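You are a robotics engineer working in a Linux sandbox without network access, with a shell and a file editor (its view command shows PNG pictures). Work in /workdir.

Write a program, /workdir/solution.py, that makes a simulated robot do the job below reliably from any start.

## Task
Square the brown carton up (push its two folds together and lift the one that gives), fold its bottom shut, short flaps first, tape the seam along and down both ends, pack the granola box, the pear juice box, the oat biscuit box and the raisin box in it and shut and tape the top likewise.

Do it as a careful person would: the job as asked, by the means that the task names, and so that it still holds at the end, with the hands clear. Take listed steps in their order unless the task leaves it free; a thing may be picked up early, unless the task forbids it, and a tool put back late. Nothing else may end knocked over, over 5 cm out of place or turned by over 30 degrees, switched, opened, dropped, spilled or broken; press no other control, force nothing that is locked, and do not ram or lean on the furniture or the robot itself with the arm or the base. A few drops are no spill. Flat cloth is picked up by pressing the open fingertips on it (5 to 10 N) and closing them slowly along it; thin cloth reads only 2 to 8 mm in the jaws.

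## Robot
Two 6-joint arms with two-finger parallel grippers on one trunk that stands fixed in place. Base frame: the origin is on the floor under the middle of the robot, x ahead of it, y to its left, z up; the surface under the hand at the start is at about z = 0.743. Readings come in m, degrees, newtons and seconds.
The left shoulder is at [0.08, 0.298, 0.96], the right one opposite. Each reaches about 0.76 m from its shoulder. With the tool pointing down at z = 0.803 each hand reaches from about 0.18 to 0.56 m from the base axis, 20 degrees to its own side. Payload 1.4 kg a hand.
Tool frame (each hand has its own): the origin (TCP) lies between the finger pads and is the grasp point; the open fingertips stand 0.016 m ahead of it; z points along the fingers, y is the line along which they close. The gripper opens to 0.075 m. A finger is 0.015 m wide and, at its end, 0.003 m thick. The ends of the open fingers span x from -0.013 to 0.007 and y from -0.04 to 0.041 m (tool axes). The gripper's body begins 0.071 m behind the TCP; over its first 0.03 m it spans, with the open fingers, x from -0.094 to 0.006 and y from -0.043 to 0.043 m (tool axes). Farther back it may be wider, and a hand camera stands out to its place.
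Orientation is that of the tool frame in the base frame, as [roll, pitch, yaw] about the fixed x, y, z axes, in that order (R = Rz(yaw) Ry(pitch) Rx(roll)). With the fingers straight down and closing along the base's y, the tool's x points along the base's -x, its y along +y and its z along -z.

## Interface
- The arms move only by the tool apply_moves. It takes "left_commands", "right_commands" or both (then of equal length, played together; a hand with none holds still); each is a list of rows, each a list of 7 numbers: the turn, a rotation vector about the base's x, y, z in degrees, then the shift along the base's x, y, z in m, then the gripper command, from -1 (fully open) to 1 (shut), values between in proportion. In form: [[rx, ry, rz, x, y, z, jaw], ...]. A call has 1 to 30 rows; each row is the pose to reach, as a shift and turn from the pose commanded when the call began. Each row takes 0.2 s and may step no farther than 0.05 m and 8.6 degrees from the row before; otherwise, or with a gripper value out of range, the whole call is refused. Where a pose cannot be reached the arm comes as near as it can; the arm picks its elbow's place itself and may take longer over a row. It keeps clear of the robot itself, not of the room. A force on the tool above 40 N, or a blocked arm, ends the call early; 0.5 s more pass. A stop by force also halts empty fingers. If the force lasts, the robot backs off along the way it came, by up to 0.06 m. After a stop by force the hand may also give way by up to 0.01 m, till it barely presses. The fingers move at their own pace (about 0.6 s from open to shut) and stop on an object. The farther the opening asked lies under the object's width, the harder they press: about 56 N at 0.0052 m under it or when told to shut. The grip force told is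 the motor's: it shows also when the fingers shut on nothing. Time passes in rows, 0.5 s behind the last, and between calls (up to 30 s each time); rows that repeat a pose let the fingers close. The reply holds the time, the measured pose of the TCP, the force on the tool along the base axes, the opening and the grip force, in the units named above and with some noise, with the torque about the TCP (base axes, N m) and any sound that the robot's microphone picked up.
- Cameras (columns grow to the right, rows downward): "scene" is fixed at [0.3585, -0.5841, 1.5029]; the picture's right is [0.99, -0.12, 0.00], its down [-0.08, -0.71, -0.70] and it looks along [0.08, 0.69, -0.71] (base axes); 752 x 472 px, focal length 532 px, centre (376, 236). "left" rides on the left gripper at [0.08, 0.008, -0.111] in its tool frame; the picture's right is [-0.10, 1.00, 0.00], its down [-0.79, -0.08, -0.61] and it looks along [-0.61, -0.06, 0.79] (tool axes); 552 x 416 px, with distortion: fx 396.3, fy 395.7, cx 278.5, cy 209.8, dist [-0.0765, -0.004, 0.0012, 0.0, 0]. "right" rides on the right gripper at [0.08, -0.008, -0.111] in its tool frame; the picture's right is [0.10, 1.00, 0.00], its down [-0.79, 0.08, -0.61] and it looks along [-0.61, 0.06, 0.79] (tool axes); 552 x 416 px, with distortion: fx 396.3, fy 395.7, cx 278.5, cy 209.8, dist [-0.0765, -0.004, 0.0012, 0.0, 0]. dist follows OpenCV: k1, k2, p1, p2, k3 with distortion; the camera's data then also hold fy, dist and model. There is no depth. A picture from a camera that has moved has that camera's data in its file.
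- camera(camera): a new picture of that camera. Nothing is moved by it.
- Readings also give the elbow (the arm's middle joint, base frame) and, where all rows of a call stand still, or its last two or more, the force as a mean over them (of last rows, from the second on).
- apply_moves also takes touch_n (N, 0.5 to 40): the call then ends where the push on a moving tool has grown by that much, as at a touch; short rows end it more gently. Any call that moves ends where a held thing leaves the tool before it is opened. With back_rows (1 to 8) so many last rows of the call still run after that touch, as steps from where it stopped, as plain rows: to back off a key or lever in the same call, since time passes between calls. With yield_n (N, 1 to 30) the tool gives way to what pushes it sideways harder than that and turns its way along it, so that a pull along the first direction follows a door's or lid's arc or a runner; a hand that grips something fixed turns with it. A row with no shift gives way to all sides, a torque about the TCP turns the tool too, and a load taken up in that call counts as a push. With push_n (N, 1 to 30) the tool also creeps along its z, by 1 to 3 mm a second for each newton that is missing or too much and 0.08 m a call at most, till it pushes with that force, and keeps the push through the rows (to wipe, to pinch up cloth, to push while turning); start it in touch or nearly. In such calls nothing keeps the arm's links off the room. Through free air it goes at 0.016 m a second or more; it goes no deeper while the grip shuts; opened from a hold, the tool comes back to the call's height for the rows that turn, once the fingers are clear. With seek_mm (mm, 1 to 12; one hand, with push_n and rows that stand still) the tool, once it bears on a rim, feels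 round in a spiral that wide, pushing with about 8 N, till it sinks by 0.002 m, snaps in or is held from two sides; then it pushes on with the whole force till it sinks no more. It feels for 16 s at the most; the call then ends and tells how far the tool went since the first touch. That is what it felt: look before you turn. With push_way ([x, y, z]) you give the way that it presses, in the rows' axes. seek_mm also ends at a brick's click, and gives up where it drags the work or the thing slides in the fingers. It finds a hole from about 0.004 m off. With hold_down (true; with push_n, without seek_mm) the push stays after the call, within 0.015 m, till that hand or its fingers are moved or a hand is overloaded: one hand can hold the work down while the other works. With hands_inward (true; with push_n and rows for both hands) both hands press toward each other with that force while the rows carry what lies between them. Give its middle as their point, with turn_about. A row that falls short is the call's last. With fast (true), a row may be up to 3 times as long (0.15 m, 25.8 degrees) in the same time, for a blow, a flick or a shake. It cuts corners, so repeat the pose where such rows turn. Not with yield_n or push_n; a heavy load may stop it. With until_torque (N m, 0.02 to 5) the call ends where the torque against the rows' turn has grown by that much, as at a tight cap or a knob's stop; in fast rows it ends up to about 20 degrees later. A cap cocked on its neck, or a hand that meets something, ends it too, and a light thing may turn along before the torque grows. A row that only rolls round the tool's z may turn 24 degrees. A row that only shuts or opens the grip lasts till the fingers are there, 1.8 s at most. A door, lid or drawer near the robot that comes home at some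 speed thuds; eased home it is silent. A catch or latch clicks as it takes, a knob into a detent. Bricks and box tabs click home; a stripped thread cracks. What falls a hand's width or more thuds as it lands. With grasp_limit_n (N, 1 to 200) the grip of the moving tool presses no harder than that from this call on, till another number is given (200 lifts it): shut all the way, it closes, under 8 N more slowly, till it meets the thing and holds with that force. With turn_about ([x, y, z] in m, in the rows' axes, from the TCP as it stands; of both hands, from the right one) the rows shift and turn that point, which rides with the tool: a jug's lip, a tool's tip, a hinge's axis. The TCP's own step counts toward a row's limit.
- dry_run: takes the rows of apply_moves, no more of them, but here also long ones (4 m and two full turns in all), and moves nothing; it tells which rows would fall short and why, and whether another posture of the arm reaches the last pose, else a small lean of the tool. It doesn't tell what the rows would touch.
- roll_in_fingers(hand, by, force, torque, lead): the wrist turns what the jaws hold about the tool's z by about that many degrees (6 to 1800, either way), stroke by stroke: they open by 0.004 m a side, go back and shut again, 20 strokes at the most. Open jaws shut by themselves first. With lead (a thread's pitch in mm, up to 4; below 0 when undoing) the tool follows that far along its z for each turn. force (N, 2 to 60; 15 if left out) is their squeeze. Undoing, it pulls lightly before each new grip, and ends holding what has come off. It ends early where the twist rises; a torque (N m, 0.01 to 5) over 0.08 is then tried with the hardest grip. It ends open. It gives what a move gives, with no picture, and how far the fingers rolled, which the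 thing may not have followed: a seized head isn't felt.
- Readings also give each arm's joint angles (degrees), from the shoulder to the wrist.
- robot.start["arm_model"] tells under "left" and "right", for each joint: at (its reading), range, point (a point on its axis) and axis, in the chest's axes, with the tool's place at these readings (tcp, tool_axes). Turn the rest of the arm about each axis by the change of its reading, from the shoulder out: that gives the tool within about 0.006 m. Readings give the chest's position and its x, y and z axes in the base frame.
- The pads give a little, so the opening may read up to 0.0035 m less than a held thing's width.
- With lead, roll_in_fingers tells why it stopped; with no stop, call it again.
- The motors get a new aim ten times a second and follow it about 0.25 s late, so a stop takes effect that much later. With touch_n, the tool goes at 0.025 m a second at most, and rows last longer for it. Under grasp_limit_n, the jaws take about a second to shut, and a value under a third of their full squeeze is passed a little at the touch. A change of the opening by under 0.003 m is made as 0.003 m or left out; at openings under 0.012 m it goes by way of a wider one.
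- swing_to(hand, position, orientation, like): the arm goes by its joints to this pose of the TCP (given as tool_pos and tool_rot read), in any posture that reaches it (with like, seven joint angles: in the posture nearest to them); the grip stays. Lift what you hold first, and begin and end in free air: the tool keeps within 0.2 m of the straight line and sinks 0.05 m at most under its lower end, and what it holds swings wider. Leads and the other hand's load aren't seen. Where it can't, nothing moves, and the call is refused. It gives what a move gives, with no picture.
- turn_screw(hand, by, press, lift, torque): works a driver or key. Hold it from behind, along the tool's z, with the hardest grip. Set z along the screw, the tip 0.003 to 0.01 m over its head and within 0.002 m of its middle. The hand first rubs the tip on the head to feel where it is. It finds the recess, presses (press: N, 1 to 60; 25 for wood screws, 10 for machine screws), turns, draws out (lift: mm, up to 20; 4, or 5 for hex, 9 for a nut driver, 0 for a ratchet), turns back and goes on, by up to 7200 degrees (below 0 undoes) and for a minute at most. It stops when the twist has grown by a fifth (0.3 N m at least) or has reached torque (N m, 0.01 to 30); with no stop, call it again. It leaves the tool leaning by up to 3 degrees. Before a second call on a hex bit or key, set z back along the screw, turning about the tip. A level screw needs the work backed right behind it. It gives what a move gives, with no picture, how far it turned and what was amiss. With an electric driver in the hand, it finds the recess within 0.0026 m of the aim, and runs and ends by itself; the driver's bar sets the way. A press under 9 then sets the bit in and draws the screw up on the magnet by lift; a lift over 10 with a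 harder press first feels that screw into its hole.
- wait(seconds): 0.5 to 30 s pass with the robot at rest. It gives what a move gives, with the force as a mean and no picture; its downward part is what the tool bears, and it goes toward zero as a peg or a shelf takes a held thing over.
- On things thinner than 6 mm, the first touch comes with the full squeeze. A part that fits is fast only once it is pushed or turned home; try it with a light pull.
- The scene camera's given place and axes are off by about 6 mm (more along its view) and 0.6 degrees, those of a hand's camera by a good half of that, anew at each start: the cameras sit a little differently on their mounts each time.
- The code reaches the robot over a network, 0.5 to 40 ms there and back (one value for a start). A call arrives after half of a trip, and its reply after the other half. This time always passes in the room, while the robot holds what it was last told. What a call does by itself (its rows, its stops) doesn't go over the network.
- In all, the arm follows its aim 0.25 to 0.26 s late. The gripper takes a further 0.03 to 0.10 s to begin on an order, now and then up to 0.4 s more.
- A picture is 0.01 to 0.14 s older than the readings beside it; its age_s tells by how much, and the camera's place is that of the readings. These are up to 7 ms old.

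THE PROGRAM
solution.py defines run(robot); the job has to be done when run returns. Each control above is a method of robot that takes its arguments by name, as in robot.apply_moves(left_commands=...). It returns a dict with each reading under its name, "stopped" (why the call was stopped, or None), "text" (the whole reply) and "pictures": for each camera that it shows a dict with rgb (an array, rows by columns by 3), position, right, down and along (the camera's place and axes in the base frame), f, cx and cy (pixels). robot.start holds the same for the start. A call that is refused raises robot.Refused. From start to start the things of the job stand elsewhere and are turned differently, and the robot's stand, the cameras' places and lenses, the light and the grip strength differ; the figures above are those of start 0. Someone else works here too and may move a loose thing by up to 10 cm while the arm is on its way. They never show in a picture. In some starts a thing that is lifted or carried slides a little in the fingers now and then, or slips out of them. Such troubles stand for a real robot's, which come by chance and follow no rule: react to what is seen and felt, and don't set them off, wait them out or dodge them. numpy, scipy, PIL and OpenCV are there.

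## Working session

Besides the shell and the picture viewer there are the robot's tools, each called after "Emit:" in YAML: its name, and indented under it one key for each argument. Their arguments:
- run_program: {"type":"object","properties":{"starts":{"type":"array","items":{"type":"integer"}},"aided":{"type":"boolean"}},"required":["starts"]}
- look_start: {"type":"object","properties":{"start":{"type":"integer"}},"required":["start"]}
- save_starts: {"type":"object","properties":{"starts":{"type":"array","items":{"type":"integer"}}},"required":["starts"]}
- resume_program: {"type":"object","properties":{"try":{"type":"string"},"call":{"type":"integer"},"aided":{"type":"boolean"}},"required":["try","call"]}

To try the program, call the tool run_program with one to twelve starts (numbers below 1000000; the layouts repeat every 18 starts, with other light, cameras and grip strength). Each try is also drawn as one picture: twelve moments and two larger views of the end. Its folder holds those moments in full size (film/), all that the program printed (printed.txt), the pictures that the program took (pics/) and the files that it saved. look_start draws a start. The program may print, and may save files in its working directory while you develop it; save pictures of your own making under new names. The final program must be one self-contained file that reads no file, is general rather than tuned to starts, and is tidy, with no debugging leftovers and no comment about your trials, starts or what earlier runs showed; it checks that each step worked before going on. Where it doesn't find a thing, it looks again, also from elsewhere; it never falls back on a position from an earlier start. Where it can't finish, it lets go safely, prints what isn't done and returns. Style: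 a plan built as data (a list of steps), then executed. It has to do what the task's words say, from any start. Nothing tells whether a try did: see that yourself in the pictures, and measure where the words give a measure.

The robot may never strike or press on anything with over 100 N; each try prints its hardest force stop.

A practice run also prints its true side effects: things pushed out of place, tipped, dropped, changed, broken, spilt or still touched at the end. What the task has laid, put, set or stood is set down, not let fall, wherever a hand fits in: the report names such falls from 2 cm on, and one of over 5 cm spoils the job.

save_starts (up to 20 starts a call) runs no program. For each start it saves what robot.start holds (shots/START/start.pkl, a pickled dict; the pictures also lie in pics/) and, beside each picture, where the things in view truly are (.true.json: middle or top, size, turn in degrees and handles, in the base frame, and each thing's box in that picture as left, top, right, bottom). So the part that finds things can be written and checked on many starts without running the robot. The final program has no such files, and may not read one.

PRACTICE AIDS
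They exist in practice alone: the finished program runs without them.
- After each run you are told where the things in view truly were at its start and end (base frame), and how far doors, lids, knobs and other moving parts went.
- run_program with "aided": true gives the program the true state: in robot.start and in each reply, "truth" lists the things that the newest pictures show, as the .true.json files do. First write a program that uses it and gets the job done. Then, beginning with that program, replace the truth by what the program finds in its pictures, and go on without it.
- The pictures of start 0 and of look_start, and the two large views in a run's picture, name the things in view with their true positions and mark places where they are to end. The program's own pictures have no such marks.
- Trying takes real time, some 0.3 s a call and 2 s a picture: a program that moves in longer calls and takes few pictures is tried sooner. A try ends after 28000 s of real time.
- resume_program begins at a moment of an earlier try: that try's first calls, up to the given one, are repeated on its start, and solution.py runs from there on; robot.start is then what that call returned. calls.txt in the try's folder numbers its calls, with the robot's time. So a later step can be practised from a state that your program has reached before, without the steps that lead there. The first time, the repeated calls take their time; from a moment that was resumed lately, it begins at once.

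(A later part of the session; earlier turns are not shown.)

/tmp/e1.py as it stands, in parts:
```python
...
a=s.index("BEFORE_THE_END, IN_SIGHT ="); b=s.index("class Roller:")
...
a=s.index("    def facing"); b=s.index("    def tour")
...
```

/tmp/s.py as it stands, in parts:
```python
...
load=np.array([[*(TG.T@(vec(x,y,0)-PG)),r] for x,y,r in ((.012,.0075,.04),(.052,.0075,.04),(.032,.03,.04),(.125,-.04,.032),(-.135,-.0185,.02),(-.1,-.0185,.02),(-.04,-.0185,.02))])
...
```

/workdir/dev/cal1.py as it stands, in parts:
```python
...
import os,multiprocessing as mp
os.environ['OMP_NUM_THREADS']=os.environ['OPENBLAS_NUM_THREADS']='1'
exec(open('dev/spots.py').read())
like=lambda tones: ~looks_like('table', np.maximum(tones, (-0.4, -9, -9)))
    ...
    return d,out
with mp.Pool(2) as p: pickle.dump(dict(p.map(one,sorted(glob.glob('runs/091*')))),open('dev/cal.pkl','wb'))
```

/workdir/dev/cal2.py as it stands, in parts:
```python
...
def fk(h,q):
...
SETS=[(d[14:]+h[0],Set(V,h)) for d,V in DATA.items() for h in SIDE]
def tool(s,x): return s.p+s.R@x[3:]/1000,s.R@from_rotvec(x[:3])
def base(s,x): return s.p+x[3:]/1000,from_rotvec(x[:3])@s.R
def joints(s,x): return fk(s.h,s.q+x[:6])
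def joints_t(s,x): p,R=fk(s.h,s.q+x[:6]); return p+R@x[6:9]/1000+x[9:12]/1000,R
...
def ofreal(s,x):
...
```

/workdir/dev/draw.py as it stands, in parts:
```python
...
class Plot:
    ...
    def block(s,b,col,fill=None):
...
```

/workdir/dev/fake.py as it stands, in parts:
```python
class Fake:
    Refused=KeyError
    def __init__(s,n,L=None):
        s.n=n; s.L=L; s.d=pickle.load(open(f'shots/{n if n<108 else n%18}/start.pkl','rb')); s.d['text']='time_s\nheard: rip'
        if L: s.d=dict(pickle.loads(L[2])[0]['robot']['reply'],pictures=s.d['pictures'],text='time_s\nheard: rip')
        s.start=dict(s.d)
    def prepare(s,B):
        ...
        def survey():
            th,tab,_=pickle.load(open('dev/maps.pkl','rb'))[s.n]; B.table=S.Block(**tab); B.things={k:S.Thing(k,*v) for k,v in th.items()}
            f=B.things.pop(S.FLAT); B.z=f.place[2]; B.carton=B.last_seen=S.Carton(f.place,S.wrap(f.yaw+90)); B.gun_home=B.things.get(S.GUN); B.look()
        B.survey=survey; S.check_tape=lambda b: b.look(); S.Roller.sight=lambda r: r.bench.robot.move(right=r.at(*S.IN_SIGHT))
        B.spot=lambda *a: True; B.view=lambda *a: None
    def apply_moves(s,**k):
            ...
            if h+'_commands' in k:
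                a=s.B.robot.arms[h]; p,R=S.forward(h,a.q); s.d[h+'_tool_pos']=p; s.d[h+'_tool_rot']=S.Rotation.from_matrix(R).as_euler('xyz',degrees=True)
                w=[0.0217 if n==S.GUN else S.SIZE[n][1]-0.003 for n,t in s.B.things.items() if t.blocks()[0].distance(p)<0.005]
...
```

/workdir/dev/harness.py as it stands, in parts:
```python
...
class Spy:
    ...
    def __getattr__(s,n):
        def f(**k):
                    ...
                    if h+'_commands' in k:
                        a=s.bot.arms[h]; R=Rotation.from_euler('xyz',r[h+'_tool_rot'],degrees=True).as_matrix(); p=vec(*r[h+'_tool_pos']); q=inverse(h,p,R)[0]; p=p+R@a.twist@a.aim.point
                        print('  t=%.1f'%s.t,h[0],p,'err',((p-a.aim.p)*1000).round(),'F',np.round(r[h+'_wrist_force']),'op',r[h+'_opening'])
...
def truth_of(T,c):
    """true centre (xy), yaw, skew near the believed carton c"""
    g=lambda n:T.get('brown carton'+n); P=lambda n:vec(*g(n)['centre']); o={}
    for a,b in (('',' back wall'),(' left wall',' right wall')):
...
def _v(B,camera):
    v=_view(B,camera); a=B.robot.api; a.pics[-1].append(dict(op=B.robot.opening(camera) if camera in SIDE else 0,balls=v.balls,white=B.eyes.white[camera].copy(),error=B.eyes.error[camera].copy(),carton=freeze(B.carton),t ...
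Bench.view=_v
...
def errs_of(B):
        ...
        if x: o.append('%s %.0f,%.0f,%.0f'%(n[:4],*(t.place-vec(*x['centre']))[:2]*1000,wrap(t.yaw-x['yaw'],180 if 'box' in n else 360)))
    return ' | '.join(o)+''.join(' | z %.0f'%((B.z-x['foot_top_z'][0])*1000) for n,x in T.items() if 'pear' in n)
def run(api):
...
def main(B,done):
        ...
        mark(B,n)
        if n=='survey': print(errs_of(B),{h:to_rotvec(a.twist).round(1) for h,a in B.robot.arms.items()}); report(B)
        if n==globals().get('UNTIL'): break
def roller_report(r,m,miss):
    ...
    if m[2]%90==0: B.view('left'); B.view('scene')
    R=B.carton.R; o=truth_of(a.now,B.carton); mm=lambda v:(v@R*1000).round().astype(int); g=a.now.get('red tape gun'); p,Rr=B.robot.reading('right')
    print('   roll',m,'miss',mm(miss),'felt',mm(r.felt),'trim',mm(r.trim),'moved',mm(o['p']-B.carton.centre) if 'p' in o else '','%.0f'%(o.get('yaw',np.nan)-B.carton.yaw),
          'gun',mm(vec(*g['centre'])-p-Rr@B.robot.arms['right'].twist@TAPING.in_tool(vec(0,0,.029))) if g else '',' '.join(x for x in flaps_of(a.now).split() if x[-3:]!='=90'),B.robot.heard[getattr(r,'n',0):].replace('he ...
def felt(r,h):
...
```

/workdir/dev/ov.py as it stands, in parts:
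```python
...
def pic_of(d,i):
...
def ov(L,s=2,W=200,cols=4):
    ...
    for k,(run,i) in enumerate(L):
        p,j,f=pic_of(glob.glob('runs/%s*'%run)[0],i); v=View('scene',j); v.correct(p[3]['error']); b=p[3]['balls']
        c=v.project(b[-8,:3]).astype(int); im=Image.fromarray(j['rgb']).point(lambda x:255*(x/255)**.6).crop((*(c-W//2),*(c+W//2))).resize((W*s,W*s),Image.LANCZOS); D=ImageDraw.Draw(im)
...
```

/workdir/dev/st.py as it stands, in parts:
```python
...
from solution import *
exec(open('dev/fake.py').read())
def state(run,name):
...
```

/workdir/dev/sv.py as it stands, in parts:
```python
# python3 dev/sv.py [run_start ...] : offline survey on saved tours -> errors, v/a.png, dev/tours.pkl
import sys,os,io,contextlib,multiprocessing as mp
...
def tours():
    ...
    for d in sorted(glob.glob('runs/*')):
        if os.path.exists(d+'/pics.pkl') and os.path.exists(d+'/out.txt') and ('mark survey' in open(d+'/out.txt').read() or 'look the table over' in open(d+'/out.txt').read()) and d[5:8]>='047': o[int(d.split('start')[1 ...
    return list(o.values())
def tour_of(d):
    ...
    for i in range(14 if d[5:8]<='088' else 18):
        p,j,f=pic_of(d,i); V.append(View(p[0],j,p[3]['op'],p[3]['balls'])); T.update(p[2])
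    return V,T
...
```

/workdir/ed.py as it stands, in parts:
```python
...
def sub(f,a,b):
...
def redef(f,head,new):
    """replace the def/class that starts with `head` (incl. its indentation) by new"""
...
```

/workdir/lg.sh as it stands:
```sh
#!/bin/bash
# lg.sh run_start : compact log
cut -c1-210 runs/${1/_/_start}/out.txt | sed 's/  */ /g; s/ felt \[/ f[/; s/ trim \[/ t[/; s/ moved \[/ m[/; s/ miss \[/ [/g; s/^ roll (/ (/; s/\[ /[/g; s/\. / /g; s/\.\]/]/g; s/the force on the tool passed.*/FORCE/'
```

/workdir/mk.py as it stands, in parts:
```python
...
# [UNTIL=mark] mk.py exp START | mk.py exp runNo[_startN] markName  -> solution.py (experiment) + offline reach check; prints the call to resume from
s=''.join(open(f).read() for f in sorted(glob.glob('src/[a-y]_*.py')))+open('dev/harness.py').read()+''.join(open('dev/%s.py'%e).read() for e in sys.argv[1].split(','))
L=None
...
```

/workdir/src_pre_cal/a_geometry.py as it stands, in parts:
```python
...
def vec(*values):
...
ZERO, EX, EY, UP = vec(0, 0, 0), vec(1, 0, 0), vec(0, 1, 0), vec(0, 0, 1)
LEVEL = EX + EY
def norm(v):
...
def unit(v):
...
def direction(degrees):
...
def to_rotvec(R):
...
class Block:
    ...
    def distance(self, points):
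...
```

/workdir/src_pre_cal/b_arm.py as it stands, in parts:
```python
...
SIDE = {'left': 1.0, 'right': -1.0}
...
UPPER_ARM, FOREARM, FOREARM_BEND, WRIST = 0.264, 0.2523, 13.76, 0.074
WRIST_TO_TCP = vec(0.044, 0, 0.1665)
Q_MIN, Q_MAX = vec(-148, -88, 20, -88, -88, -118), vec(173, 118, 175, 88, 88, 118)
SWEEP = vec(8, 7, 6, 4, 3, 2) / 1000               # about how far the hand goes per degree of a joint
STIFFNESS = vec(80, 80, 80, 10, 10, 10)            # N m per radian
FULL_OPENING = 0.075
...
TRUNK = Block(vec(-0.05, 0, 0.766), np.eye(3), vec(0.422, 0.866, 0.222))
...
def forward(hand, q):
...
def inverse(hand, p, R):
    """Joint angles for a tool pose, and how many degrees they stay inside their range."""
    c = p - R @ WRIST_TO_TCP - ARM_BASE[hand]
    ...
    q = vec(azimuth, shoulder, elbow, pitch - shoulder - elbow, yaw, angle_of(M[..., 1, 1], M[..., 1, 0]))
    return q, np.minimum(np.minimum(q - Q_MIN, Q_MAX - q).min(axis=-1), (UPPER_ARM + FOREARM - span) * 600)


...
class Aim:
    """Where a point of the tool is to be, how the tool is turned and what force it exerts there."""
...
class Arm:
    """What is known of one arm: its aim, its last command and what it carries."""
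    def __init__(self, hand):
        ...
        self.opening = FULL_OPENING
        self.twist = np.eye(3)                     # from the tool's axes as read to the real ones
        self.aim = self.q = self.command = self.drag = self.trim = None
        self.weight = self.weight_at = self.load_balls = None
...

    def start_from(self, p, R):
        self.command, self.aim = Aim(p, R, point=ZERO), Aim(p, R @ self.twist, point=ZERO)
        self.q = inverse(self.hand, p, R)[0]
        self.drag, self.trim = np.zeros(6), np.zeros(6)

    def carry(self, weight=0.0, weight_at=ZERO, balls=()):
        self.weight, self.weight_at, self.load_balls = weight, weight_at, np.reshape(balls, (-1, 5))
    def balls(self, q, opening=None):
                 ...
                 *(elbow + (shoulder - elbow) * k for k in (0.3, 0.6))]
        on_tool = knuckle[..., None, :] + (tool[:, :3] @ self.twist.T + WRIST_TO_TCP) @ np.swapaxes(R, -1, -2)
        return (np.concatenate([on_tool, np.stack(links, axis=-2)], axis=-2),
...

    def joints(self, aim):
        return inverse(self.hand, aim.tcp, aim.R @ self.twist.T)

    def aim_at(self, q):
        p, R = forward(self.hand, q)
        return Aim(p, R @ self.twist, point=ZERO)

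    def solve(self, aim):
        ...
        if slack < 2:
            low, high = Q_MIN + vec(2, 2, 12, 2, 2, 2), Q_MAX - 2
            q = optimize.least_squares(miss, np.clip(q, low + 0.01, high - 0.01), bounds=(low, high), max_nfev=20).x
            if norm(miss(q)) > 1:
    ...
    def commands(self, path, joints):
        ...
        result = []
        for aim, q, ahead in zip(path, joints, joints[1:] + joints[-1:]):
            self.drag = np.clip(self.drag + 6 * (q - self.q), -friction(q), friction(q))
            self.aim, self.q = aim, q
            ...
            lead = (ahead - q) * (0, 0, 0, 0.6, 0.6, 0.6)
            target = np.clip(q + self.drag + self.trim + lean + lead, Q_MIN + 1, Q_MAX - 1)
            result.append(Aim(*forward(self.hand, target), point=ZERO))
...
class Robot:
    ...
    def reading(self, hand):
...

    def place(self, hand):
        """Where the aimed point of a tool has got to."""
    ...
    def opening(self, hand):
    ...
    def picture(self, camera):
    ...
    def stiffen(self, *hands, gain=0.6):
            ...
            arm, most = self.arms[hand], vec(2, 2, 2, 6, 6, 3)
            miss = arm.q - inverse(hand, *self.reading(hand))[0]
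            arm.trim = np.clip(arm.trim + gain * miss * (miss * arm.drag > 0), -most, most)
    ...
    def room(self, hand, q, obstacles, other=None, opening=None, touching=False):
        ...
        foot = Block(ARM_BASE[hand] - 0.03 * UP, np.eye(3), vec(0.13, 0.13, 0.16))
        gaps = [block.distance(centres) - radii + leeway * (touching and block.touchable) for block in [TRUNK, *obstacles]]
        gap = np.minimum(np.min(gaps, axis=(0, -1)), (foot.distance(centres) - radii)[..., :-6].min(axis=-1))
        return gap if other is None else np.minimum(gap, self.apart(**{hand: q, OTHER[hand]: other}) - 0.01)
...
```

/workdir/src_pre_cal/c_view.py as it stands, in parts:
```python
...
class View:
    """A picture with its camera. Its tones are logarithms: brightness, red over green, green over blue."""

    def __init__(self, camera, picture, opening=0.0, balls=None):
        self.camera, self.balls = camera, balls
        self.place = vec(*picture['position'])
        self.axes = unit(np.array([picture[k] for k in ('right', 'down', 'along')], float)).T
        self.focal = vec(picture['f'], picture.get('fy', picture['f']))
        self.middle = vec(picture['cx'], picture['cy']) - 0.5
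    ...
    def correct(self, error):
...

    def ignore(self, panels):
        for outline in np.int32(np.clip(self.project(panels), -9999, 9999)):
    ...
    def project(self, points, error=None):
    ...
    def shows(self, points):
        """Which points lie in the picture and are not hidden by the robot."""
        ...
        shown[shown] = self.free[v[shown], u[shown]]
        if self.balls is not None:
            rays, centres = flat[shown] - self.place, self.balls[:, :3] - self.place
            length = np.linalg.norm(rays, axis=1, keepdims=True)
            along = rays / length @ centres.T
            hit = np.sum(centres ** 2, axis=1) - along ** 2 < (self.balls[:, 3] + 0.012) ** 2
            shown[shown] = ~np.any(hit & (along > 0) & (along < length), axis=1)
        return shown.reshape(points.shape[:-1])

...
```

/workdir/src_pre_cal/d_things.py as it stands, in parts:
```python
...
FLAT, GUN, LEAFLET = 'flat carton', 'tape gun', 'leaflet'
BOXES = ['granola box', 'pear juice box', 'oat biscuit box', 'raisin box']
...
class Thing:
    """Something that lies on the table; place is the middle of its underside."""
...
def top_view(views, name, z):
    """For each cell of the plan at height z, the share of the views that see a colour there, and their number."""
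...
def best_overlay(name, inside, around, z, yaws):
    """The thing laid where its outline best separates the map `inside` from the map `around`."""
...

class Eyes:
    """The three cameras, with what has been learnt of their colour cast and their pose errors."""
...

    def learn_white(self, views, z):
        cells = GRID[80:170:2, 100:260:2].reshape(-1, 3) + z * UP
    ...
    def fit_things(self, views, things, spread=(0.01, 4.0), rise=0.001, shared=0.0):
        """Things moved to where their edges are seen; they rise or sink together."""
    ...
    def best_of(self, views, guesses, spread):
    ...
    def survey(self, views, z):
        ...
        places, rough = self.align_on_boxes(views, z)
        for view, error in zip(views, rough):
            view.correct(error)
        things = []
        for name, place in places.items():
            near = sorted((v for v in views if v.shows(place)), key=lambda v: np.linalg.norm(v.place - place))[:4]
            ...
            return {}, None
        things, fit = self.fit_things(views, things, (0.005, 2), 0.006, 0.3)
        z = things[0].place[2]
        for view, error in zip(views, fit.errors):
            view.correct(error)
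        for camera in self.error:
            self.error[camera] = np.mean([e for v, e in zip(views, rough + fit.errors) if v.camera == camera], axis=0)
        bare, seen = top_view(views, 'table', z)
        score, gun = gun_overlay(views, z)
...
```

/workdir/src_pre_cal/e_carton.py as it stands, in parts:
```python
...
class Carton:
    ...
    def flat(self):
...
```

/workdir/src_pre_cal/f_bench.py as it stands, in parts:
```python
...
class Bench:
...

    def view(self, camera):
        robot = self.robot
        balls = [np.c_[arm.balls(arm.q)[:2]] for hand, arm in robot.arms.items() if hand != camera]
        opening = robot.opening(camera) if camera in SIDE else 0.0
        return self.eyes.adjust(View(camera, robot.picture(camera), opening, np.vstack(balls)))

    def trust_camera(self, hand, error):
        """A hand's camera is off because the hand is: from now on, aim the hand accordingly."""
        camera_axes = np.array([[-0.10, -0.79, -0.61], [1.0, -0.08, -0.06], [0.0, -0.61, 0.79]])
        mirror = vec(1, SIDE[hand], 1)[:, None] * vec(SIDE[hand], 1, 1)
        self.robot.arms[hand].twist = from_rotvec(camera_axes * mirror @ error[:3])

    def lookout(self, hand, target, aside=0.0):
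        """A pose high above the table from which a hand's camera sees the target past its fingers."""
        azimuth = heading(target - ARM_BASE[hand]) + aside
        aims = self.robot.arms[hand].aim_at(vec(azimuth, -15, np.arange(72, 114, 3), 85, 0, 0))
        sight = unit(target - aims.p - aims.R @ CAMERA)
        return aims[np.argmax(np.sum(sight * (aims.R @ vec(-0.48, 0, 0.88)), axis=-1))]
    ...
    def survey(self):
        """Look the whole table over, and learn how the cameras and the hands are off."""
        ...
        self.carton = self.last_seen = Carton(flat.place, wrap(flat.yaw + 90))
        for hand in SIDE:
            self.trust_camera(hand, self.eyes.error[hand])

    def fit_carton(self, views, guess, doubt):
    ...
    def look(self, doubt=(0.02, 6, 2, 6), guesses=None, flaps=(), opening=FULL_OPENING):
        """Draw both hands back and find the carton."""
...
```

```bash
cd /workdir && python3 - <<'EOF'
exec(open('ed.py').read())
sub('b','''STIFFNESS = vec(80''','''TRUED = vec(0, 32, 124, 24, 0, 0)                  # the posture in which the TCP lies where it is read
STIFFNESS = vec(80''')
sub('b','''    """Joint angles for a tool pose, and how many degrees they stay inside their range."""''','''    """Joint angles for a tool pose, and by how much the arm could stretch farther."""''')
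sub('b','''    return q, np.minimum(np.minimum(q - Q_MIN, Q_MAX - q).min(axis=-1), (UPPER_ARM + FOREARM - span) * 600)
''','''    return q, UPPER_ARM + FOREARM - span


def truing(offsets):
    """The shift with which the robot makes up for the offsets of an arm's joints."""
    return np.subtract(*forward('left', np.array([TRUED - offsets, TRUED]))[0])


def misreading(hand, q, offsets):
    """By how much real joint angles q exceed those that are read; an outstretched arm cannot make all of the shift."""
    p, R = forward(hand, q)
    change = 100 * (inverse(hand, p + truing(offsets) / 100, R)[0] - q)
    return offsets + change / np.maximum(np.abs(change).max(axis=-1, keepdims=True) / 12, 1)


def really(hand, read, offsets):
    """The real joint angles, from those that are read."""
    q = read
    for _ in range(6):
        q = read + misreading(hand, q, offsets)
    return q
''')
sub('b','''        self.twist = np.eye(3)                     # from the tool's axes as read to the real ones
''','''        self.offsets = np.zeros(6)                 # of the joints, from their readings
''')
redef('b','    def start_from(','''
    def start_from(self, p, R):
        self.q = really(self.hand, inverse(self.hand, p, R)[0], self.offsets)
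        self.command, self.aim = Aim(p, R, point=ZERO), self.aim_at(self.q)
        self.drag, self.trim = np.zeros(6), np.zeros(6)
''')
sub('b','(tool[:, :3] @ self.twist.T + WRIST_TO_TCP)','(tool[:, :3] + WRIST_TO_TCP)')
redef('b','    def joints(','''
    def joints(self, aim):
        """Joint angles for an aim, and how many degrees they stay inside their range."""
        q, stretch = inverse(self.hand, aim.tcp, aim.R)
        read = q - misreading(self.hand, q, self.offsets)
        return q, np.minimum(np.minimum(read - Q_MIN, Q_MAX - read).min(axis=-1), 600 * stretch)
''')
redef('b','    def aim_at(','''
    def aim_at(self, q):
        return Aim(*forward(self.hand, q), point=ZERO)
''')
sub('b','''            low, high = Q_MIN + vec(2, 2, 12, 2, 2, 2), Q_MAX - 2
''','''            error = misreading(self.hand, q, self.offsets) * (1, 1, 0, 1, 1, 1)
            low, high = Q_MIN + error + vec(2, 2, 12, 2, 2, 2), Q_MAX + error - 2
''')
sub('b','''        for aim, q, ahead in zip(path, joints, joints[1:] + joints[-1:]):
''','''        read = joints - misreading(self.hand, np.array(joints), self.offsets)
        for aim, q, motors, ahead in zip(path, joints, read, joints[1:] + joints[-1:]):
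''')
sub('b','target = np.clip(q + self.drag','target = np.clip(motors + self.drag')
redef('b','    def place(','''
    def posture(self, hand):
        """The joint angles that an arm has got to."""
        return really(hand, inverse(hand, *self.reading(hand))[0], self.arms[hand].offsets)

    def place(self, hand):
        """Where the aimed point of a tool has got to."""
        p, R = forward(hand, self.posture(hand))
        return p + R @ self.aim(hand).point
''')
sub('b','miss = arm.q - inverse(hand, *self.reading(hand))[0]','miss = arm.q - self.posture(hand)')
sub('b','''        gaps = [block.distance(centres) - radii + leeway * (touching and block.touchable) for block in [TRUNK, *obstacles]]
''','''        trunk = replace(TRUNK, centre=TRUNK.centre + 0.65 * np.maximum(truing(self.arms[hand].offsets) * EX, 0))
        gaps = [block.distance(centres) - radii + leeway * (touching and block.touchable) for block in [trunk, *obstacles]]
''')

sub('c','''    def __init__(self, camera, picture, opening=0.0, balls=None):
        self.camera, self.balls = camera, balls
        self.place = vec(*picture['position'])
        self.axes = unit(np.array([picture[k] for k in ('right', 'down', 'along')], float)).T
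''','''    def __init__(self, camera, picture, balls, read=None, opening=0.0):
        self.camera, self.balls, self.read = camera, balls, read
        self.given = vec(*picture['position']), unit(np.array([picture[k] for k in ('right', 'down', 'along')], float)).T
        self.place, self.axes = self.given
''')
sub('c','''    def ignore(self''','''    def error_from(self, faults):
        """The error of the given pose that comes of the camera's mount (six values) and its arm's offsets (six more)."""
        if self.camera not in SIDE:
            return faults[:6]
        p, R = forward(self.camera, np.array([self.read, really(self.camera, self.read, faults[6:])]))
        return faults[:6] + (np.array([to_rotvec(R[1] @ R[0].T), p[1] - p[0]]) @ self.given[1]).ravel()

    def ignore(self''')
sub('c','''        if self.balls is not None:
            rays, centres = flat[shown] - self.place, self.balls[:, :3] - self.place
            length = np.linalg.norm(rays, axis=1, keepdims=True)
            along = rays / length @ centres.T
            hit = np.sum(centres ** 2, axis=1) - along ** 2 < (self.balls[:, 3] + 0.012) ** 2
            shown[shown] = ~np.any(hit & (along > 0) & (along < length), axis=1)
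''','''        rays, centres = flat[shown] - self.place, self.balls[:, :3] - self.place
        length = np.linalg.norm(rays, axis=1, keepdims=True)
        along = rays / length @ centres.T
        hit = np.sum(centres ** 2, axis=1) - along ** 2 < (self.balls[:, 3] + 0.012) ** 2
        shown[shown] = ~np.any(hit & (along > 0) & (along < length), axis=1)
''')
s=open('src/d_things.py').read(); a=s.index('class Eyes:'); b=s.index('    def learn_white')
open('src/d_things.py','w').write(s[:a]+'''# Standard deviations of a camera's faults: the turn and the shift of its mount, and the offsets of its arm's joints.
FAULTS = {'scene': np.repeat((0.45, 0.0045, 0, 0), 3),
          **dict.fromkeys(SIDE, np.r_[np.repeat((0.25, 0.003), 3), 0.45, 0.8, 0.5, 3, 1.5, 3])}


class Eyes:
    """The three cameras, with what has been learnt of their colour cast and their faults."""

    def __init__(self):
        self.white = {camera: np.zeros(3, np.float32) for camera in FAULTS}
        self.faults = {camera: np.zeros(12) for camera in FAULTS}

    def adjust(self, view):
        view.place, view.axes = view.given
        view.correct(view.error_from(self.faults[view.camera]))

    def doubt(self, views, shared=0.0):
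        """Each view's pose is a little off on its own; `shared` adds a share of the faults that a camera has in all views."""
        own = [np.repeat(OWN if view.camera in SIDE else (0.1, 0.001), 3) for view in views]
        columns = [np.diag(np.concatenate(own))]
        for camera, faults in self.faults.items() if shared else ():
            errors = np.array([[view.error_from(faults + nudge) if view.camera == camera else np.zeros(6) for view in views]
                               for nudge in (0, *np.diag(FAULTS[camera]) / 10)])
            columns.append(10 * shared * (errors[1:] - errors[0]).reshape(12, -1).T)
        return np.hstack(columns)

    def learn_faults(self, views, errors, shared):
        """Put down to the cameras' faults what the errors of their views have in common."""
        unknown = np.linalg.pinv(self.doubt(views, shared)) @ errors.ravel()
        for camera, share in zip(FAULTS, unknown[errors.size:].reshape(-1, 12)):
            self.faults[camera] = self.faults[camera] + shared * FAULTS[camera] * share
        for view in views:
            self.adjust(view)

'''+s[b:])
sub('d','''        for view, error in zip(views, rough):
            view.correct(error)
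''','''        self.learn_faults(views, rough, 1.0)
''')
sub('d','''        things, fit = self.fit_things(views, things, (0.005, 2), 0.006, 0.3)
        z = things[0].place[2]
        for view, error in zip(views, fit.errors):
            view.correct(error)
        for camera in self.error:
            self.error[camera] = np.mean([e for v, e in zip(views, rough + fit.errors) if v.camera == camera], axis=0)
''','''        for shared in (0.6, 0.4):
            things, fit = self.fit_things(views, things, (0.008, 2), 0.008, shared)
            self.learn_faults(views, fit.errors, shared)
        z = things[0].place[2]
''')
sub('d','# Standard deviations of','OWN=(0.5,0.002)\n# Standard deviations of')
redef('f','    def view(','''
    def view(self, camera):
        robot = self.robot
        balls = [np.c_[arm.balls(arm.q)[:2]] for hand, arm in robot.arms.items() if hand != camera]
        hand = (inverse(camera, *robot.reading(camera))[0], robot.opening(camera)) if camera in SIDE else ()
        view = View(camera, robot.picture(camera), np.vstack(balls), *hand)
        view.tones -= self.eyes.white[camera]
        self.eyes.adjust(view)
        return view
''')
s=open('src/f_bench.py').read(); a=s.index('    def trust_camera'); b=s.index('    def lookout'); open('src/f_bench.py','w').write(s[:a]+s[b:])
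sub('f','''        for hand in SIDE:
            self.trust_camera(hand, self.eyes.error[hand])
''','''        for hand, arm in self.robot.arms.items():
            arm.offsets = self.eyes.faults[hand][6:]
            arm.start_from(arm.command.p, arm.command.R)
''')
sub('f','''        aims = self.robot.arms[hand].aim_at(vec(azimuth, -15, np.arange(72, 114, 3), 85, 0, 0))
''','''        arm = self.robot.arms[hand]
        aims = arm.aim_at(really(hand, vec(azimuth, -15, np.arange(72, 114, 3), 85, 0, 0), arm.offsets))
''')
H='dev/harness.py'
sub(H,"a=s.bot.arms[h]; R=Rotation.from_euler('xyz',r[h+'_tool_rot'],degrees=True).as_matrix(); p=vec(*r[h+'_tool_pos']); q=inverse(h,p,R)[0]; p=p+R@a.twist@a.aim.point","a=s.bot.arms[h]; s.bot.reply=r; p=s.bot.place(h)")
sub(H,"error=B.eyes.error[camera].copy(),","error=v.error_from(B.eyes.faults[camera]),faults=B.eyes.faults[camera],read=v.read,")
sub(H,"{h:to_rotvec(a.twist).round(1) for h,a in B.robot.arms.items()}","*[a.offsets.round(1) for a in B.robot.arms.values()]")
sub(H,"p,Rr=B.robot.reading('right')","p,Rr=forward('right',B.robot.posture('right'))")
sub(H,"Rr@B.robot.arms['right'].twist@","Rr@")
sub('dev/fake.py',"p,R=S.forward(h,a.q); s.d[h+'_tool_pos']=p; s.d[h+'_tool_rot']=S.Rotation.from_matrix(R).as_euler('xyz',degrees=True)","p,R=S.forward(h,a.q-S.misreading(h,a.q,a.offsets)); s.d[h+'_tool_pos']=p; s.d[h+'_tool_rot']=S.Rotation.from_matrix(R).as_euler('xyz',degrees=True); p=S.forward(h,a.q)[0]")
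sub('dev/fake.py',"B.gun_home=B.things.get(S.GUN); B.look()","B.gun_home=B.things.get(S.GUN)\n            for a,o in zip(B.robot.arms.values(),s.offsets): a.offsets=S.vec(*o); a.start_from(a.command.p,a.command.R)\n            B.look()")
sub('dev/fake.py',"    Refused=KeyError\n","    Refused=KeyError; offsets=[[0]*6]*2\n")
EOF
cat > dev/spots.py <<'EOF'
exec(open('dev/st.py').read()); exec(open('dev/ov.py').read())
CAMAX=np.array([[-0.10, -0.79, -0.61], [1.0, -0.08, -0.06], [0.0, -0.61, 0.79]])
def q_of(h,j):
    st=_ST; R0=Rotation.from_euler('xyz',st[h+'_tool_rot'],degrees=True).as_matrix(); ax=lambda j:np.array([j[k] for k in ('right','down','along')],float).T; j0=st['pictures'][h]
    A=CAMAX*(vec(1, SIDE[h], 1)[:, None] * vec(SIDE[h], 1, 1)); U,_,W=np.linalg.svd(ax(j)@A.T); R=U@W
    return inverse(h,vec(*j['position'])-R@vec(.08,.008*SIDE[h],-.111),R)[0]
_ST=pickle.load(open('shots/0/start.pkl','rb'))
def raw_view(d,i):
    p,j,f=pic_of(d,i); m=p[3]; v=View(p[0],j,m['balls'],(m['read'] if 'read' in m else q_of(p[0],j)) if p[0] in SIDE else None,m['op']); v.rgb=j['rgb']; v.truth=p[2]; v.meta=m; v.t=p[1]; v.j=j; return v
def view_of(d,i,eyes=None):
    v=raw_view(d,i); m=v.meta
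    if eyes: v.tones-=eyes.white[v.camera]; eyes.adjust(v)
    else: v.tones-=m['white']; v.correct(m['error'])
    return v
def true_thing(T,name,z):
    x=T[{GUN:'red tape gun'}.get(name,name)]; return Thing(name,vec(*x['centre'][:2],z),x['yaw'])
def draw(v,sets,scale=1):
    im=Image.fromarray(v.rgb).point(lambda x:255*(x/255)**.8); im=im.resize((im.width*scale,im.height*scale)); D=ImageDraw.Draw(im)
    for P,c in sets:
        for q in v.project(P): D.polygon([tuple((u+.5)*scale) for u in q],outline=c)
    return im
EOF
cat > dev/cal3.py <<'EOF'
# survey calibration judged on the random views of run 091
import os,sys,time,multiprocessing as mp
os.environ['OMP_NUM_THREADS']=os.environ['OPENBLAS_NUM_THREADS']='1'
exec(open('dev/spots.py').read()); exec(open('dev/cal2.py').read()); X=pickle.load(open('/tmp/X.pkl','rb'))
if len(sys.argv)>1: exec(sys.argv[1])
def one(d):
    V=[raw_view(d,i) for i in range(18)]; T={}
    for v in V: T.update(v.truth)
    E=Eyes(); t0=time.process_time(); th,tab=E.survey(V,.74); t0=time.process_time()-t0
    e=np.array([th[n].place-vec(*T[n]['centre'][:2],T[n]['foot_top_z'][0]) for n in BOXES])*1000; c=T['brown carton']
    o='%s cpu %.0f boxes %s sd %s flat %s'%(d[14:],t0,e.mean(0),e.std(0)[:2],(th[FLAT].place-vec(*c['centre'])-.085*direction(c['yaw']))[:2]*1000); tot=[]
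    for h in SIDE:
        s=dict(SETS)[d[14:]+h[0]]; x=X[d[14:]+h[0],'ofreal']; p,R=ofreal(s,x[6:]); f=E.faults[h]; p1,R1=fk(h,really(h,s.q,f[6:])); m=(p1-p)*1000-e.mean(0); tot+=[m]
        o+='\n   %s tcp err mean %s sd %s rot %.1f | dq %s true %s mount %s true %s'%(h[0],m.mean(0),m.std(0),norm(to_rotvec(R1@np.swapaxes(R,1,2))).mean(),f[6:],x[6:12],f[3:6]*1000,x[3:6])
    return o,np.vstack(tot)
with mp.Pool(2) as p: r=p.map(one,sorted(glob.glob('runs/091*')))
if len(sys.argv)<3: print(*[x[0] for x in r],sep='\n')
m=np.vstack([x[1] for x in r]); print('mean',m.mean(0),'rms',np.sqrt((m**2).mean(0)),'max',np.abs(m).max(0))
EOF
cp /tmp/X.pkl dev/X.pkl; NOFAKE=1 python3 mk.py p 3 && python3 dev/cal3.py
```

```text
0 cpu 10 boxes [ 0.5 -1.7 -2.6] sd [0.5 0.7] flat [-1.9 -4. ]
   l tcp err mean [-2.   1.4  2.7] sd [1.1 1.1 0.7] rot 0.5 | dq [ 0.2  0.5 -0.1  0.1 -0.5 -2.6] true [-0.2  0.5  0.1  0.3 -0.3 -2.8] mount [ 0.1  3.1 -1.6] true [-1.4 -0.2 -2.8]
   r tcp err mean [-4.7  3.8  8.4] sd [0.8 1.2 2.1] rot 1.2 | dq [-0.1  0.4 -0.1 -1.1 -1.3 -0.4] true [-0.4  1.3  0.  -1.2 -2.2 -1.3] mount [-1.4  1.8 -0.6] true [-1.5 -3.7  3. ]
12 cpu 10 boxes [ 2.4 -0.2 -4.6] sd [0.9 1.7] flat [ 0.6 -3.9]
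   l tcp err mean [-3.8  0.4  5.8] sd [1.3 1.  0.8] rot 0.4 | dq [ 0.3  0.3 -0.1  1.7  1.1  3.7] true [0.4 0.2 1.1 0.4 1.4 4. ] mount [ 1.7  1.4 -2.8] true [-0.3  1.5 -4.2]
   r tcp err mean [-2.6  2.7  7.7] sd [2.1 1.3 2.4] rot 1.0 | dq [-0.1  0.2  0.  -2.6  0.2  0.9] true [-0.2  1.3  0.5 -3.5 -0.8  0.5] mount [-0.5  1.1  1.6] true [-2.  -1.5 -2.2]
14 cpu 9 boxes [ 0.4  1.1 -0.6] sd [0.7 1. ] flat [-3.7 -2.6]
   l tcp err mean [-1.6 -2.5  1.5] sd [0.4 0.5 0.7] rot 0.5 | dq [-0.3  0.4 -0.3  1.  -0.9 -2.1] true [-0.2  0.3 -0.   0.9 -0.4 -1.8] mount [-0.8  3.1 -3. ] true [-0.9 -1.7  0. ]
   r tcp err mean [-2.6  1.2  3.6] sd [1.9 1.1 1.7] rot 0.7 | dq [ 0.  -0.2  0.1  2.1  0.2  2.8] true [0.1 0.5 1.  1.1 0.1 2.5] mount [-2.4 -0.4 -1. ] true [ 3.9 -1.7  0.2]
16 cpu 8 boxes [-0.3  1.8 -0.2] sd [0.9 0.3] flat [-0.9  0.5]
   l tcp err mean [-3.  -2.7  3.9] sd [2.1 1.  3. ] rot 1.2 | dq [-0.1 -0.4 -0.4 -0.1 -0.9  2.3] true [-0.2  1.2 -0.1 -0.9 -1.1  2.6] mount [ 0.   1.6 -5. ] true [ 3.  -0.3 -5.9]
   r tcp err mean [2.5 0.2 2.4] sd [2.2 1.7 1.7] rot 0.8 | dq [0.  0.4 0.4 4.7 0.2 5. ] true [0.5 1.  0.7 4.5 0.3 5.4] mount [0.  0.8 2. ] true [-1.9  1.3  1.5]
17 cpu 10 boxes [-1.   2.1 -2.7] sd [0.9 1.4] flat [-0.6 -0.4]
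   l tcp err mean [-2.4 -1.1  5.4] sd [1.5 1.2 1.2] rot 0.8 | dq [-0.2 -0.4 -0.3  1.7 -1.2 -0.5] true [-0.5  0.1  0.5  0.5 -1.8 -0.7] mount [ 1.5  1.1 -5. ] true [ 3.8 -0.4 -4.2]
   r tcp err mean [-0.5 -0.3  4.7] sd [1.1 0.8 1.3] rot 0.3 | dq [ 0.1 -0.2 -0.   2.8  0.6  1.7] true [0.1 0.5 0.4 2.1 0.8 1.8] mount [-1.5  0.7 -3.7] true [ 5.1 -1.8 -5.6]
3 cpu 9 boxes [ 2.8 -3.1 -4.3] sd [1.2 1.7] flat [-3.3 -5.8]
   l tcp err mean [-3.8  4.1  8.4] sd [3.6 3.9 0.6] rot 0.9 | dq [ 0.1  0.8  0.1  5.6  1.3 -1. ] true [-1.2  0.9  0.8  5.3  1.2 -1.7] mount [ 0.2  1.1 -0.9] true [-1.2 -0.4 -2. ]
   r tcp err mean [-3.5  4.1  5.5] sd [1.2 0.8 1.1] rot 0.8 | dq [-0.   0.  -0.2 -1.7  0.7  3.7] true [ 0.1  0.7 -0.  -2.2  0.5  3. ] mount [-0.5  2.3 -4. ] true [ 2.3  3.2 -7.6]
mean [-2.3  0.9  4.9] rms [3.4 2.9 5.6] max [10.4 11.4 12.3]
```

```bash
cd /workdir && python3 - <<'EOF'
exec(open('ed.py').read())
sub('d',"self.faults = {camera: np.zeros(12) for camera in FAULTS}","self.faults = dict.fromkeys(FAULTS, np.r_[np.zeros(6), SAG])")
sub('b',"STIFFNESS = vec(80","SAG = vec(0, 0.7, 0.4, 0, 0, 0)                    # how far the arm's weight takes the joints past their readings\nSTIFFNESS = vec(80")
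EOF
NOFAKE=1 python3 mk.py p 3; for o in "(.5,.002)" "(.3,.0012)" "(.2,.0008)"; do python3 dev/cal3.py "S.OWN=$o" q; done
```

```text
mean [-2.5  0.6  3.7] rms [3.3 2.8 4.3] max [ 9.1 11.3  9.5]
mean [-2.4  0.7  2.8] rms [3.4 2.6 3.5] max [ 8.5 11.2  8.7]
mean [-2.2  0.7  1.8] rms [3.4 2.5 2.8] max [ 7.9 10.9  7.7]
```

```bash
cd /workdir && python3 - <<'EOF'
exec(open('ed.py').read())
sub('d',"OWN=(0.5,0.002)\n","")
sub('d',"""        own = [np.repeat(OWN if view.camera in SIDE else (0.1, 0.001), 3) for view in views]
        columns = [np.diag(np.concatenate(own))]
""","""        own = [np.repeat((0.7, 0.003) if view.camera in SIDE else (0.15, 0.002), 3) for view in views]
        columns = [np.diag(np.concatenate(own)) * (0.4 if shared else 1)]
""")
sub('dev/sv.py',"exec(open('dev/st.py').read()); exec(open('dev/ov.py').read())","exec(open('dev/spots.py').read())")
sub('dev/sv.py',"p,j,f=pic_of(d,i); V.append(View(p[0],j,p[3]['op'],p[3]['balls'])); T.update(p[2])","V.append(raw_view(d,i)); T.update(V[-1].truth)")
sub('dev/ov.py',"v=View('scene',j)","v=View('scene',j,p[3]['balls'])")
EOF
NOFAKE=1 python3 mk.py p 3; python3 dev/sv.py | cut -c1-150
```

```text
091_start14 gran 1,-1,0 | pear 2,1,0 | oat  3,-1,-1 | rais 3,0,-1 | tape 5,-1,0 | leaf ? | flat [-1. -3.  0.] -1 table [0.7 1.2] -2
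091_start17 gran -0,0,-0 | pear 1,3,0 | oat  2,1,-0 | rais 1,3,-0 | tape 11,-1,1 | leaf ? | flat [ 1. -1. -3.] 0 table [0.7 1.2] 6
091_start0 gran 1,-1,-0 | pear 2,-0,-0 | oat  2,-1,1 | rais 1,-0,0 | tape ? | leaf ? | flat [ 0. -3.  2.] 0 table [0.7 1.2] 14
082_start1 gran -3,-3,-0 | pear -1,-1,-0 | oat  -4,-3,-2 | rais -10,10,90 | tape -1,1,0 | leaf ? | flat [-7. -4. -2.] -0 table [0.7 1.2] -10
082_start2 gran 0,-1,0 | pear -0,1,0 | oat  0,1,1 | rais 0,2,-2 | tape 8,-0,2 | leaf ? | flat [ 1. -1. -3.] 0 table [0.7 1.2] -2
091_start3 gran 4,-2,-1 | pear 6,-2,-1 | oat  3,-6,0 | rais 3,-4,2 | tape 1,-4,1 | leaf ? | flat [-1. -5. -4.] -1 table [0.7 1.2] -11
090_start4 gran 0,-2,-0 | pear 2,-1,0 | oat  1,-2,0 | rais 1,-2,-3 | tape 4,-3,-0 | leaf ? | flat [-2. -4. -4.] -0 table [0.7 1.2] -13
082_start5 gran 2,5,0 | pear 2,6,-0 | oat  2,7,-0 | rais 2,7,-2 | tape 8,6,2 | leaf ? | flat [ 0.  3. -2.] 0 table [0.7 1.2] -10
091_start12 gran 3,-0,-1 | pear 4,3,0 | oat  5,0,-0 | rais 5,-2,1 | tape 7,-0,0 | leaf ? | flat [ 2. -3. -3.] 0 table [0.7 1.2] 7
091_start16 gran 1,2,-0 | pear 1,2,0 | oat  0,2,-1 | rais -1,2,0 | tape 3,5,1 | leaf ? | flat [ 0.  1. -1.] 0 table [0.7 1.2] -9
090_start6 gran 2,1,-0 | pear 1,0,-0 | oat  3,3,-0 | rais 2,1,-0 | tape 5,1,0 | leaf ? | flat [ 0. -1. -5.] 0 table [0.7 1.2] 7
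086_start8 gran 3,-1,-0 | pear 3,-0,-0 | oat  3,-0,1 | rais 2,-1,2 | tape 4,1,1 | leaf ? | flat [ 0. -2. -6.] -1 table [0.7 1.2] -6
087_start9 gran -0,-4,-0 | pear 1,-2,-0 | oat  2,-1,-0 | rais 1,-3,-1 | tape 1,0,-0 | leaf ? | flat [-2. -4. -1.] -0 table [0.7 1.2] 8
088_start106 gran -25,-6,-87 | pear -0,4,1 | oat  0,5,-0 | rais 3,3,2 | tape 11,3,2 | leaf ? | flat [ 1. -0. -1.] 1 table [0.7 1.2] -8
090_start11 gran 2,-0,-5 | pear 1,-0,0 | oat  1,-1,-0 | rais 3,-0,-1 | tape 4,3,-0 | leaf -0,1,-0 | flat [-2. -1. -1.] 0 table [0.7 1.2] -36
088_start21 gran 6,-0,-1 | pear 7,1,-1 | oat  4,-3,-0 | rais 5,-2,-3 | tape 5,-2,1 | leaf ? | flat [ 0. -3. -6.] -0 table [0.7 1.2] -10
088_start29 gran 3,2,1 | pear 1,0,-0 | oat  4,2,-0 | rais 3,1,0 | tape MISSING | leaf ? | flat [-0. -2. -1.] 0 table [0.7 1.2] 9
088_start7 gran -0,-1,-1 | pear 0,-1,-1 | oat  0,-2,-0 | rais 1,-3,-0 | tape ? | leaf ? | flat [-1. -1. -3.] -0 table [0.7 1.2] 35
088_start89 gran -0,-2,-0 | pear 1,-1,-0 | oat  0,-3,0 | rais 2,-3,-1 | tape -1,-5,1 | leaf 2,-2,1 | flat [-2. -3.  1.] 0 table [0.7 1.2] -38
088_start92 gran 5,-6,0 | pear 5,-5,-0 | oat  5,-5,1 | rais 6,-4,-5 | tape ? | leaf ? | flat [ 2. -6. -7.] -0 table [0.7 1.2] -2
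```

```bash
cd /workdir && python3 - <<'EOF'
exec(open('ed.py').read())
s=open('src/d_things.py').read(); a=s.index('        things = []\n        for name, place in places'); b=s.index("        bare, seen = top_view(views, 'table', z)")
open('src/d_things.py','w').write(s[:a]+'''        for shared in (0.6, 0.4):
            things = []
            for name, place in places.items():
                if near := sorted((v for v in views if v.shows(place)), key=lambda v: norm(v.place - place))[:4]:
                    guesses = [Thing(name, place * LEVEL + z * UP, yaw) for yaw in range(0, 180, 30)]
                    things.append(self.best_of(near, guesses, (0.008, 10))[0])
            card, bare = top_view(views, FLAT, z + 0.01)[0], top_view(views, 'table', z)[0]
            score, flat = best_overlay(FLAT, card, bare, z, range(-160, 20, 4))
            if score > 0.5:
                things.append(self.best_of(views, [flat, replace(flat, yaw=flat.yaw + 180)], (0.01, 3))[0])
            if not things:
                return {}, None
            things, fit = self.fit_things(views, things, (0.008, 3), 0.008, shared)
            self.learn_faults(views, fit.errors, shared)
            z = things[0].place[2]
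'''+s[b:])
sub('dev/sv.py',"and ('mark survey' in open(d+'/out.txt').read() or 'look the table over' in open(d+'/out.txt').read()) and d[5:8]>='047'","and ('mark survey' in open(d+'/out.txt').read() or 'look the table over' in open(d+'/out.txt').read() or d[5:8]=='088') and d[5:8]>='047'")
EOF
NOFAKE=1 python3 mk.py p 3; python3 dev/sv.py | cut -c1-130; python3 dev/cal3.py pass q; ls -d runs/088*
```

```text
091_start14 gran 1,-1,0 | pear 2,1,0 | oat  3,-1,-1 | rais 3,0,-1 | tape 5,-1,0 | leaf ? | flat [-1. -3.  0.] -1 table [0.7 1.2] -
091_start17 gran -0,-0,0 | pear 1,3,0 | oat  2,1,-0 | rais 2,3,-0 | tape 12,-1,1 | leaf ? | flat [ 0. -1. -2.] 0 table [0.7 1.2] 6
091_start0 gran 1,-1,-0 | pear 2,-0,-0 | oat  1,-1,1 | rais 1,-0,0 | tape ? | leaf ? | flat [-0. -2.  1.] 0 table [0.7 1.2] 14
082_start1 gran -3,-3,-0 | pear -1,-1,0 | oat  -4,-3,-2 | rais -2,-2,-1 | tape -1,1,0 | leaf ? | flat [-7. -4. -2.] -0 table [0.7 
082_start2 gran 0,-1,0 | pear -0,1,0 | oat  1,0,1 | rais 1,1,-3 | tape 8,-1,1 | leaf ? | flat [ 1. -1. -3.] 0 table [0.7 1.2] -2
091_start3 gran 4,-2,-1 | pear 6,-2,-1 | oat  3,-6,0 | rais 3,-4,2 | tape 1,-4,1 | leaf ? | flat [-1. -6. -4.] -1 table [0.7 1.2] 
090_start4 gran -0,-1,-0 | pear 2,-1,0 | oat  1,-2,0 | rais 1,-1,-3 | tape 4,-3,-0 | leaf ? | flat [-2. -3. -4.] -0 table [0.7 1.2
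082_start5 gran 2,5,0 | pear 2,6,-0 | oat  1,7,-1 | rais 1,7,-2 | tape 8,6,1 | leaf ? | flat [ 0.  4. -2.] 0 table [0.7 1.2] -10
091_start12 gran 3,0,-1 | pear 4,3,0 | oat  4,1,-0 | rais 4,-1,0 | tape 7,-0,0 | leaf ? | flat [ 2. -2. -4.] 0 table [0.7 1.2] 7
091_start16 gran 0,2,-0 | pear 1,3,0 | oat  0,2,-1 | rais -1,2,0 | tape 3,4,1 | leaf ? | flat [-0.  1. -1.] 0 table [0.7 1.2] -8
090_start6 gran 2,1,-0 | pear 1,0,-0 | oat  2,3,-0 | rais 2,1,-0 | tape 5,1,0 | leaf ? | flat [-0. -1. -5.] 0 table [0.7 1.2] 7
086_start8 gran 3,-1,-0 | pear 4,-0,-0 | oat  3,-0,2 | rais 3,-1,1 | tape 4,0,1 | leaf ? | flat [ 0. -2. -5.] -1 table [0.7 1.2] -
087_start9 gran -0,-4,0 | pear 1,-2,-0 | oat  1,-1,-0 | rais 0,-3,-1 | tape 1,1,-0 | leaf ? | flat [-2. -4. -1.] -0 table [0.7 1.2
088_start106 gran 1,3,1 | pear -1,4,1 | oat  0,5,-0 | rais 2,4,2 | tape 11,3,2 | leaf ? | flat [ 1.  0. -1.] 1 table [0.7 1.2] -8
090_start11 gran 1,1,-5 | pear 1,0,1 | oat  -0,0,-1 | rais 3,1,-1 | tape 4,3,-0 | leaf -1,1,-0 | flat [-2. -0. -2.] 0 table [0.7 1
088_start21 gran 5,-0,-1 | pear 6,1,-1 | oat  4,-4,-1 | rais 5,-2,-3 | tape 5,-2,1 | leaf ? | flat [ 0. -3. -6.] -0 table [0.7 1.2
088_start29 gran 3,2,1 | pear 1,0,-0 | oat  3,2,-0 | rais 3,2,0 | tape MISSING | leaf ? | flat [-0. -1. -2.] 0 table [0.7 1.2] 9
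088_start7 gran 0,-1,-1 | pear 0,-1,-1 | oat  1,-2,-0 | rais 2,-2,-0 | tape ? | leaf ? | flat [-1. -1. -2.] -0 table [0.7 1.2] 35
088_start89 gran -0,-1,-0 | pear 1,-0,-0 | oat  -0,-2,0 | rais 1,-1,-0 | tape 0,-4,1 | leaf 1,-1,1 | flat [-2. -2.  0.] 0 table [0
088_start92 gran 4,-6,0 | pear 5,-5,-0 | oat  5,-6,1 | rais 6,-5,-5 | tape ? | leaf ? | flat [ 2. -6. -7.] -0 table [0.7 1.2] -2
mean [-2.1  0.7  2. ] rms [3.  2.6 3. ] max [ 9.1 11.1  7.6]
runs/088_start106
runs/088_start11
runs/088_start21
runs/088_start29
runs/088_start7
runs/088_start89
runs/088_start92
```

```bash
cd /workdir && ./lg.sh 090_16 | sed -n '/mark pack2/,/mark rec6/p' | cut -c1-200 | head -70
```

```text
== mark pack2 949.0 cpu 54
 > choose_station (0.39 -0.02 -40) -> (0.39 -0.02 -40) spare 0.016 
 > pick_up pear juice box (0.70 0.15 -13) off -0.015 dip 45
 locate pear juice box 13 0.87 29
 spot pear juice box pear 5,0,-0 | oat 1,2,-0 | tape 1,-2,2 | leaf 37,-24,-4 | z -2
 > put_down (0.42 0.19 -17)
 > pick_up pear juice box (0.42 0.19 -17) off 0.000 dip 60
 locate pear juice box 7 0.93 37
 spot pear juice box pear -3,3,-0 | oat 1,2,-0 | tape 1,-2,2 | leaf 37,-24,-4 | z -2
 peek#259 t=995 | err [-4 8 -3] -0 wall 90.1 bb=90 fb=90 lb=90
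 peek#261 t=999 | err [-4 8 -3] -0 wall 90.1 bb=90 fb=90 lb=90 rb=90
 peek#263 t=1001 | err [-4 8 -3] -0 wall 90.1 bb=90 fb=90 lb=90 rb=90
 pear juice box [0 0 0.028] [0 150 0] -12 [0.899 -0.002 0.699]
 peek#264 t=1006 | err [-4 8 -3] -0 wall 90.1 bb=90 fb=90 lb=90 rb=90
 packed: rais [-27 -45 -30] yaw 2 tilt 0 | pear [40 58 -24] yaw -1 tilt 0 |
 see#267 t=1010 [0.386 -0.021] yaw -40 skew 0 n3 f0 l0 r-1 sup 0.55/163 | err [-5 8 -3] -1 wall 90.1 bb=90 fb=90 lb=90 rb=90
== mark pack3 1009.8 cpu 55
 > choose_station (0.39 -0.02 -40) -> (0.39 -0.02 -40) spare 0.015 
 > pick_up oat biscuit box (0.69 0.05 -11) off -0.015 dip 45
 locate oat biscuit box 7 0.88 29
 spot oat biscuit box oat 1,3,-0 | tape 1,-2,2 | leaf 37,-24,-4 | z -9
pack a box: the oat biscuit box does not sit in the jaws
== mark fail4 1027.9 cpu 56
 see#272 t=1038 [0.501 0.047] yaw -30 skew -0 n40 f-12 l1 r-0 sup 0.58/141 | err [1 4 -3] -0 wall 90.1 bb=90 bt=41 ft=-12 rb=90
== mark rec4 1038.5 cpu 60
pack a box: there is no place on the table for this work
== mark fail5 1038.5 cpu 64
 see#275 t=1055 [0.5 0.046] yaw -30 skew 0 n41 f-12 l2 r-0 sup 0.56/138 | err [0 3 -3] -0 wall 90.1 bt=41 ft=-12
== mark rec5 1054.7 cpu 66
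pack a box: there is no place on the table for this work
== mark fail6 1054.7 cpu 70
 see#278 t=1068 [0.501 0.046] yaw -30 skew 0 n40 f-12 l2 r-0 sup 0.56/137 | err [1 3 -3] -0 wall 90.1 bt=41 ft=-12
== mark rec6 1068.5 cpu 72
```

```bash
cd /workdir && python3 pv.py 090_16 3 0.9 267 269 272; awk '$2>1008 && $2<1030' runs/090_start16/calls.txt
```

```text
658 1009.8 s apply_moves
659 1009.8 s camera
660 1009.9 s camera
661 1009.9 s camera
662 1013.6 s apply_moves
663 1013.6 s camera
664 1013.6 s camera
665 1017.3 s apply_moves
666 1018.2 s apply_moves
667 1020.2 s apply_moves
668 1026.3 s apply_moves
669 1027.9 s apply_moves
```

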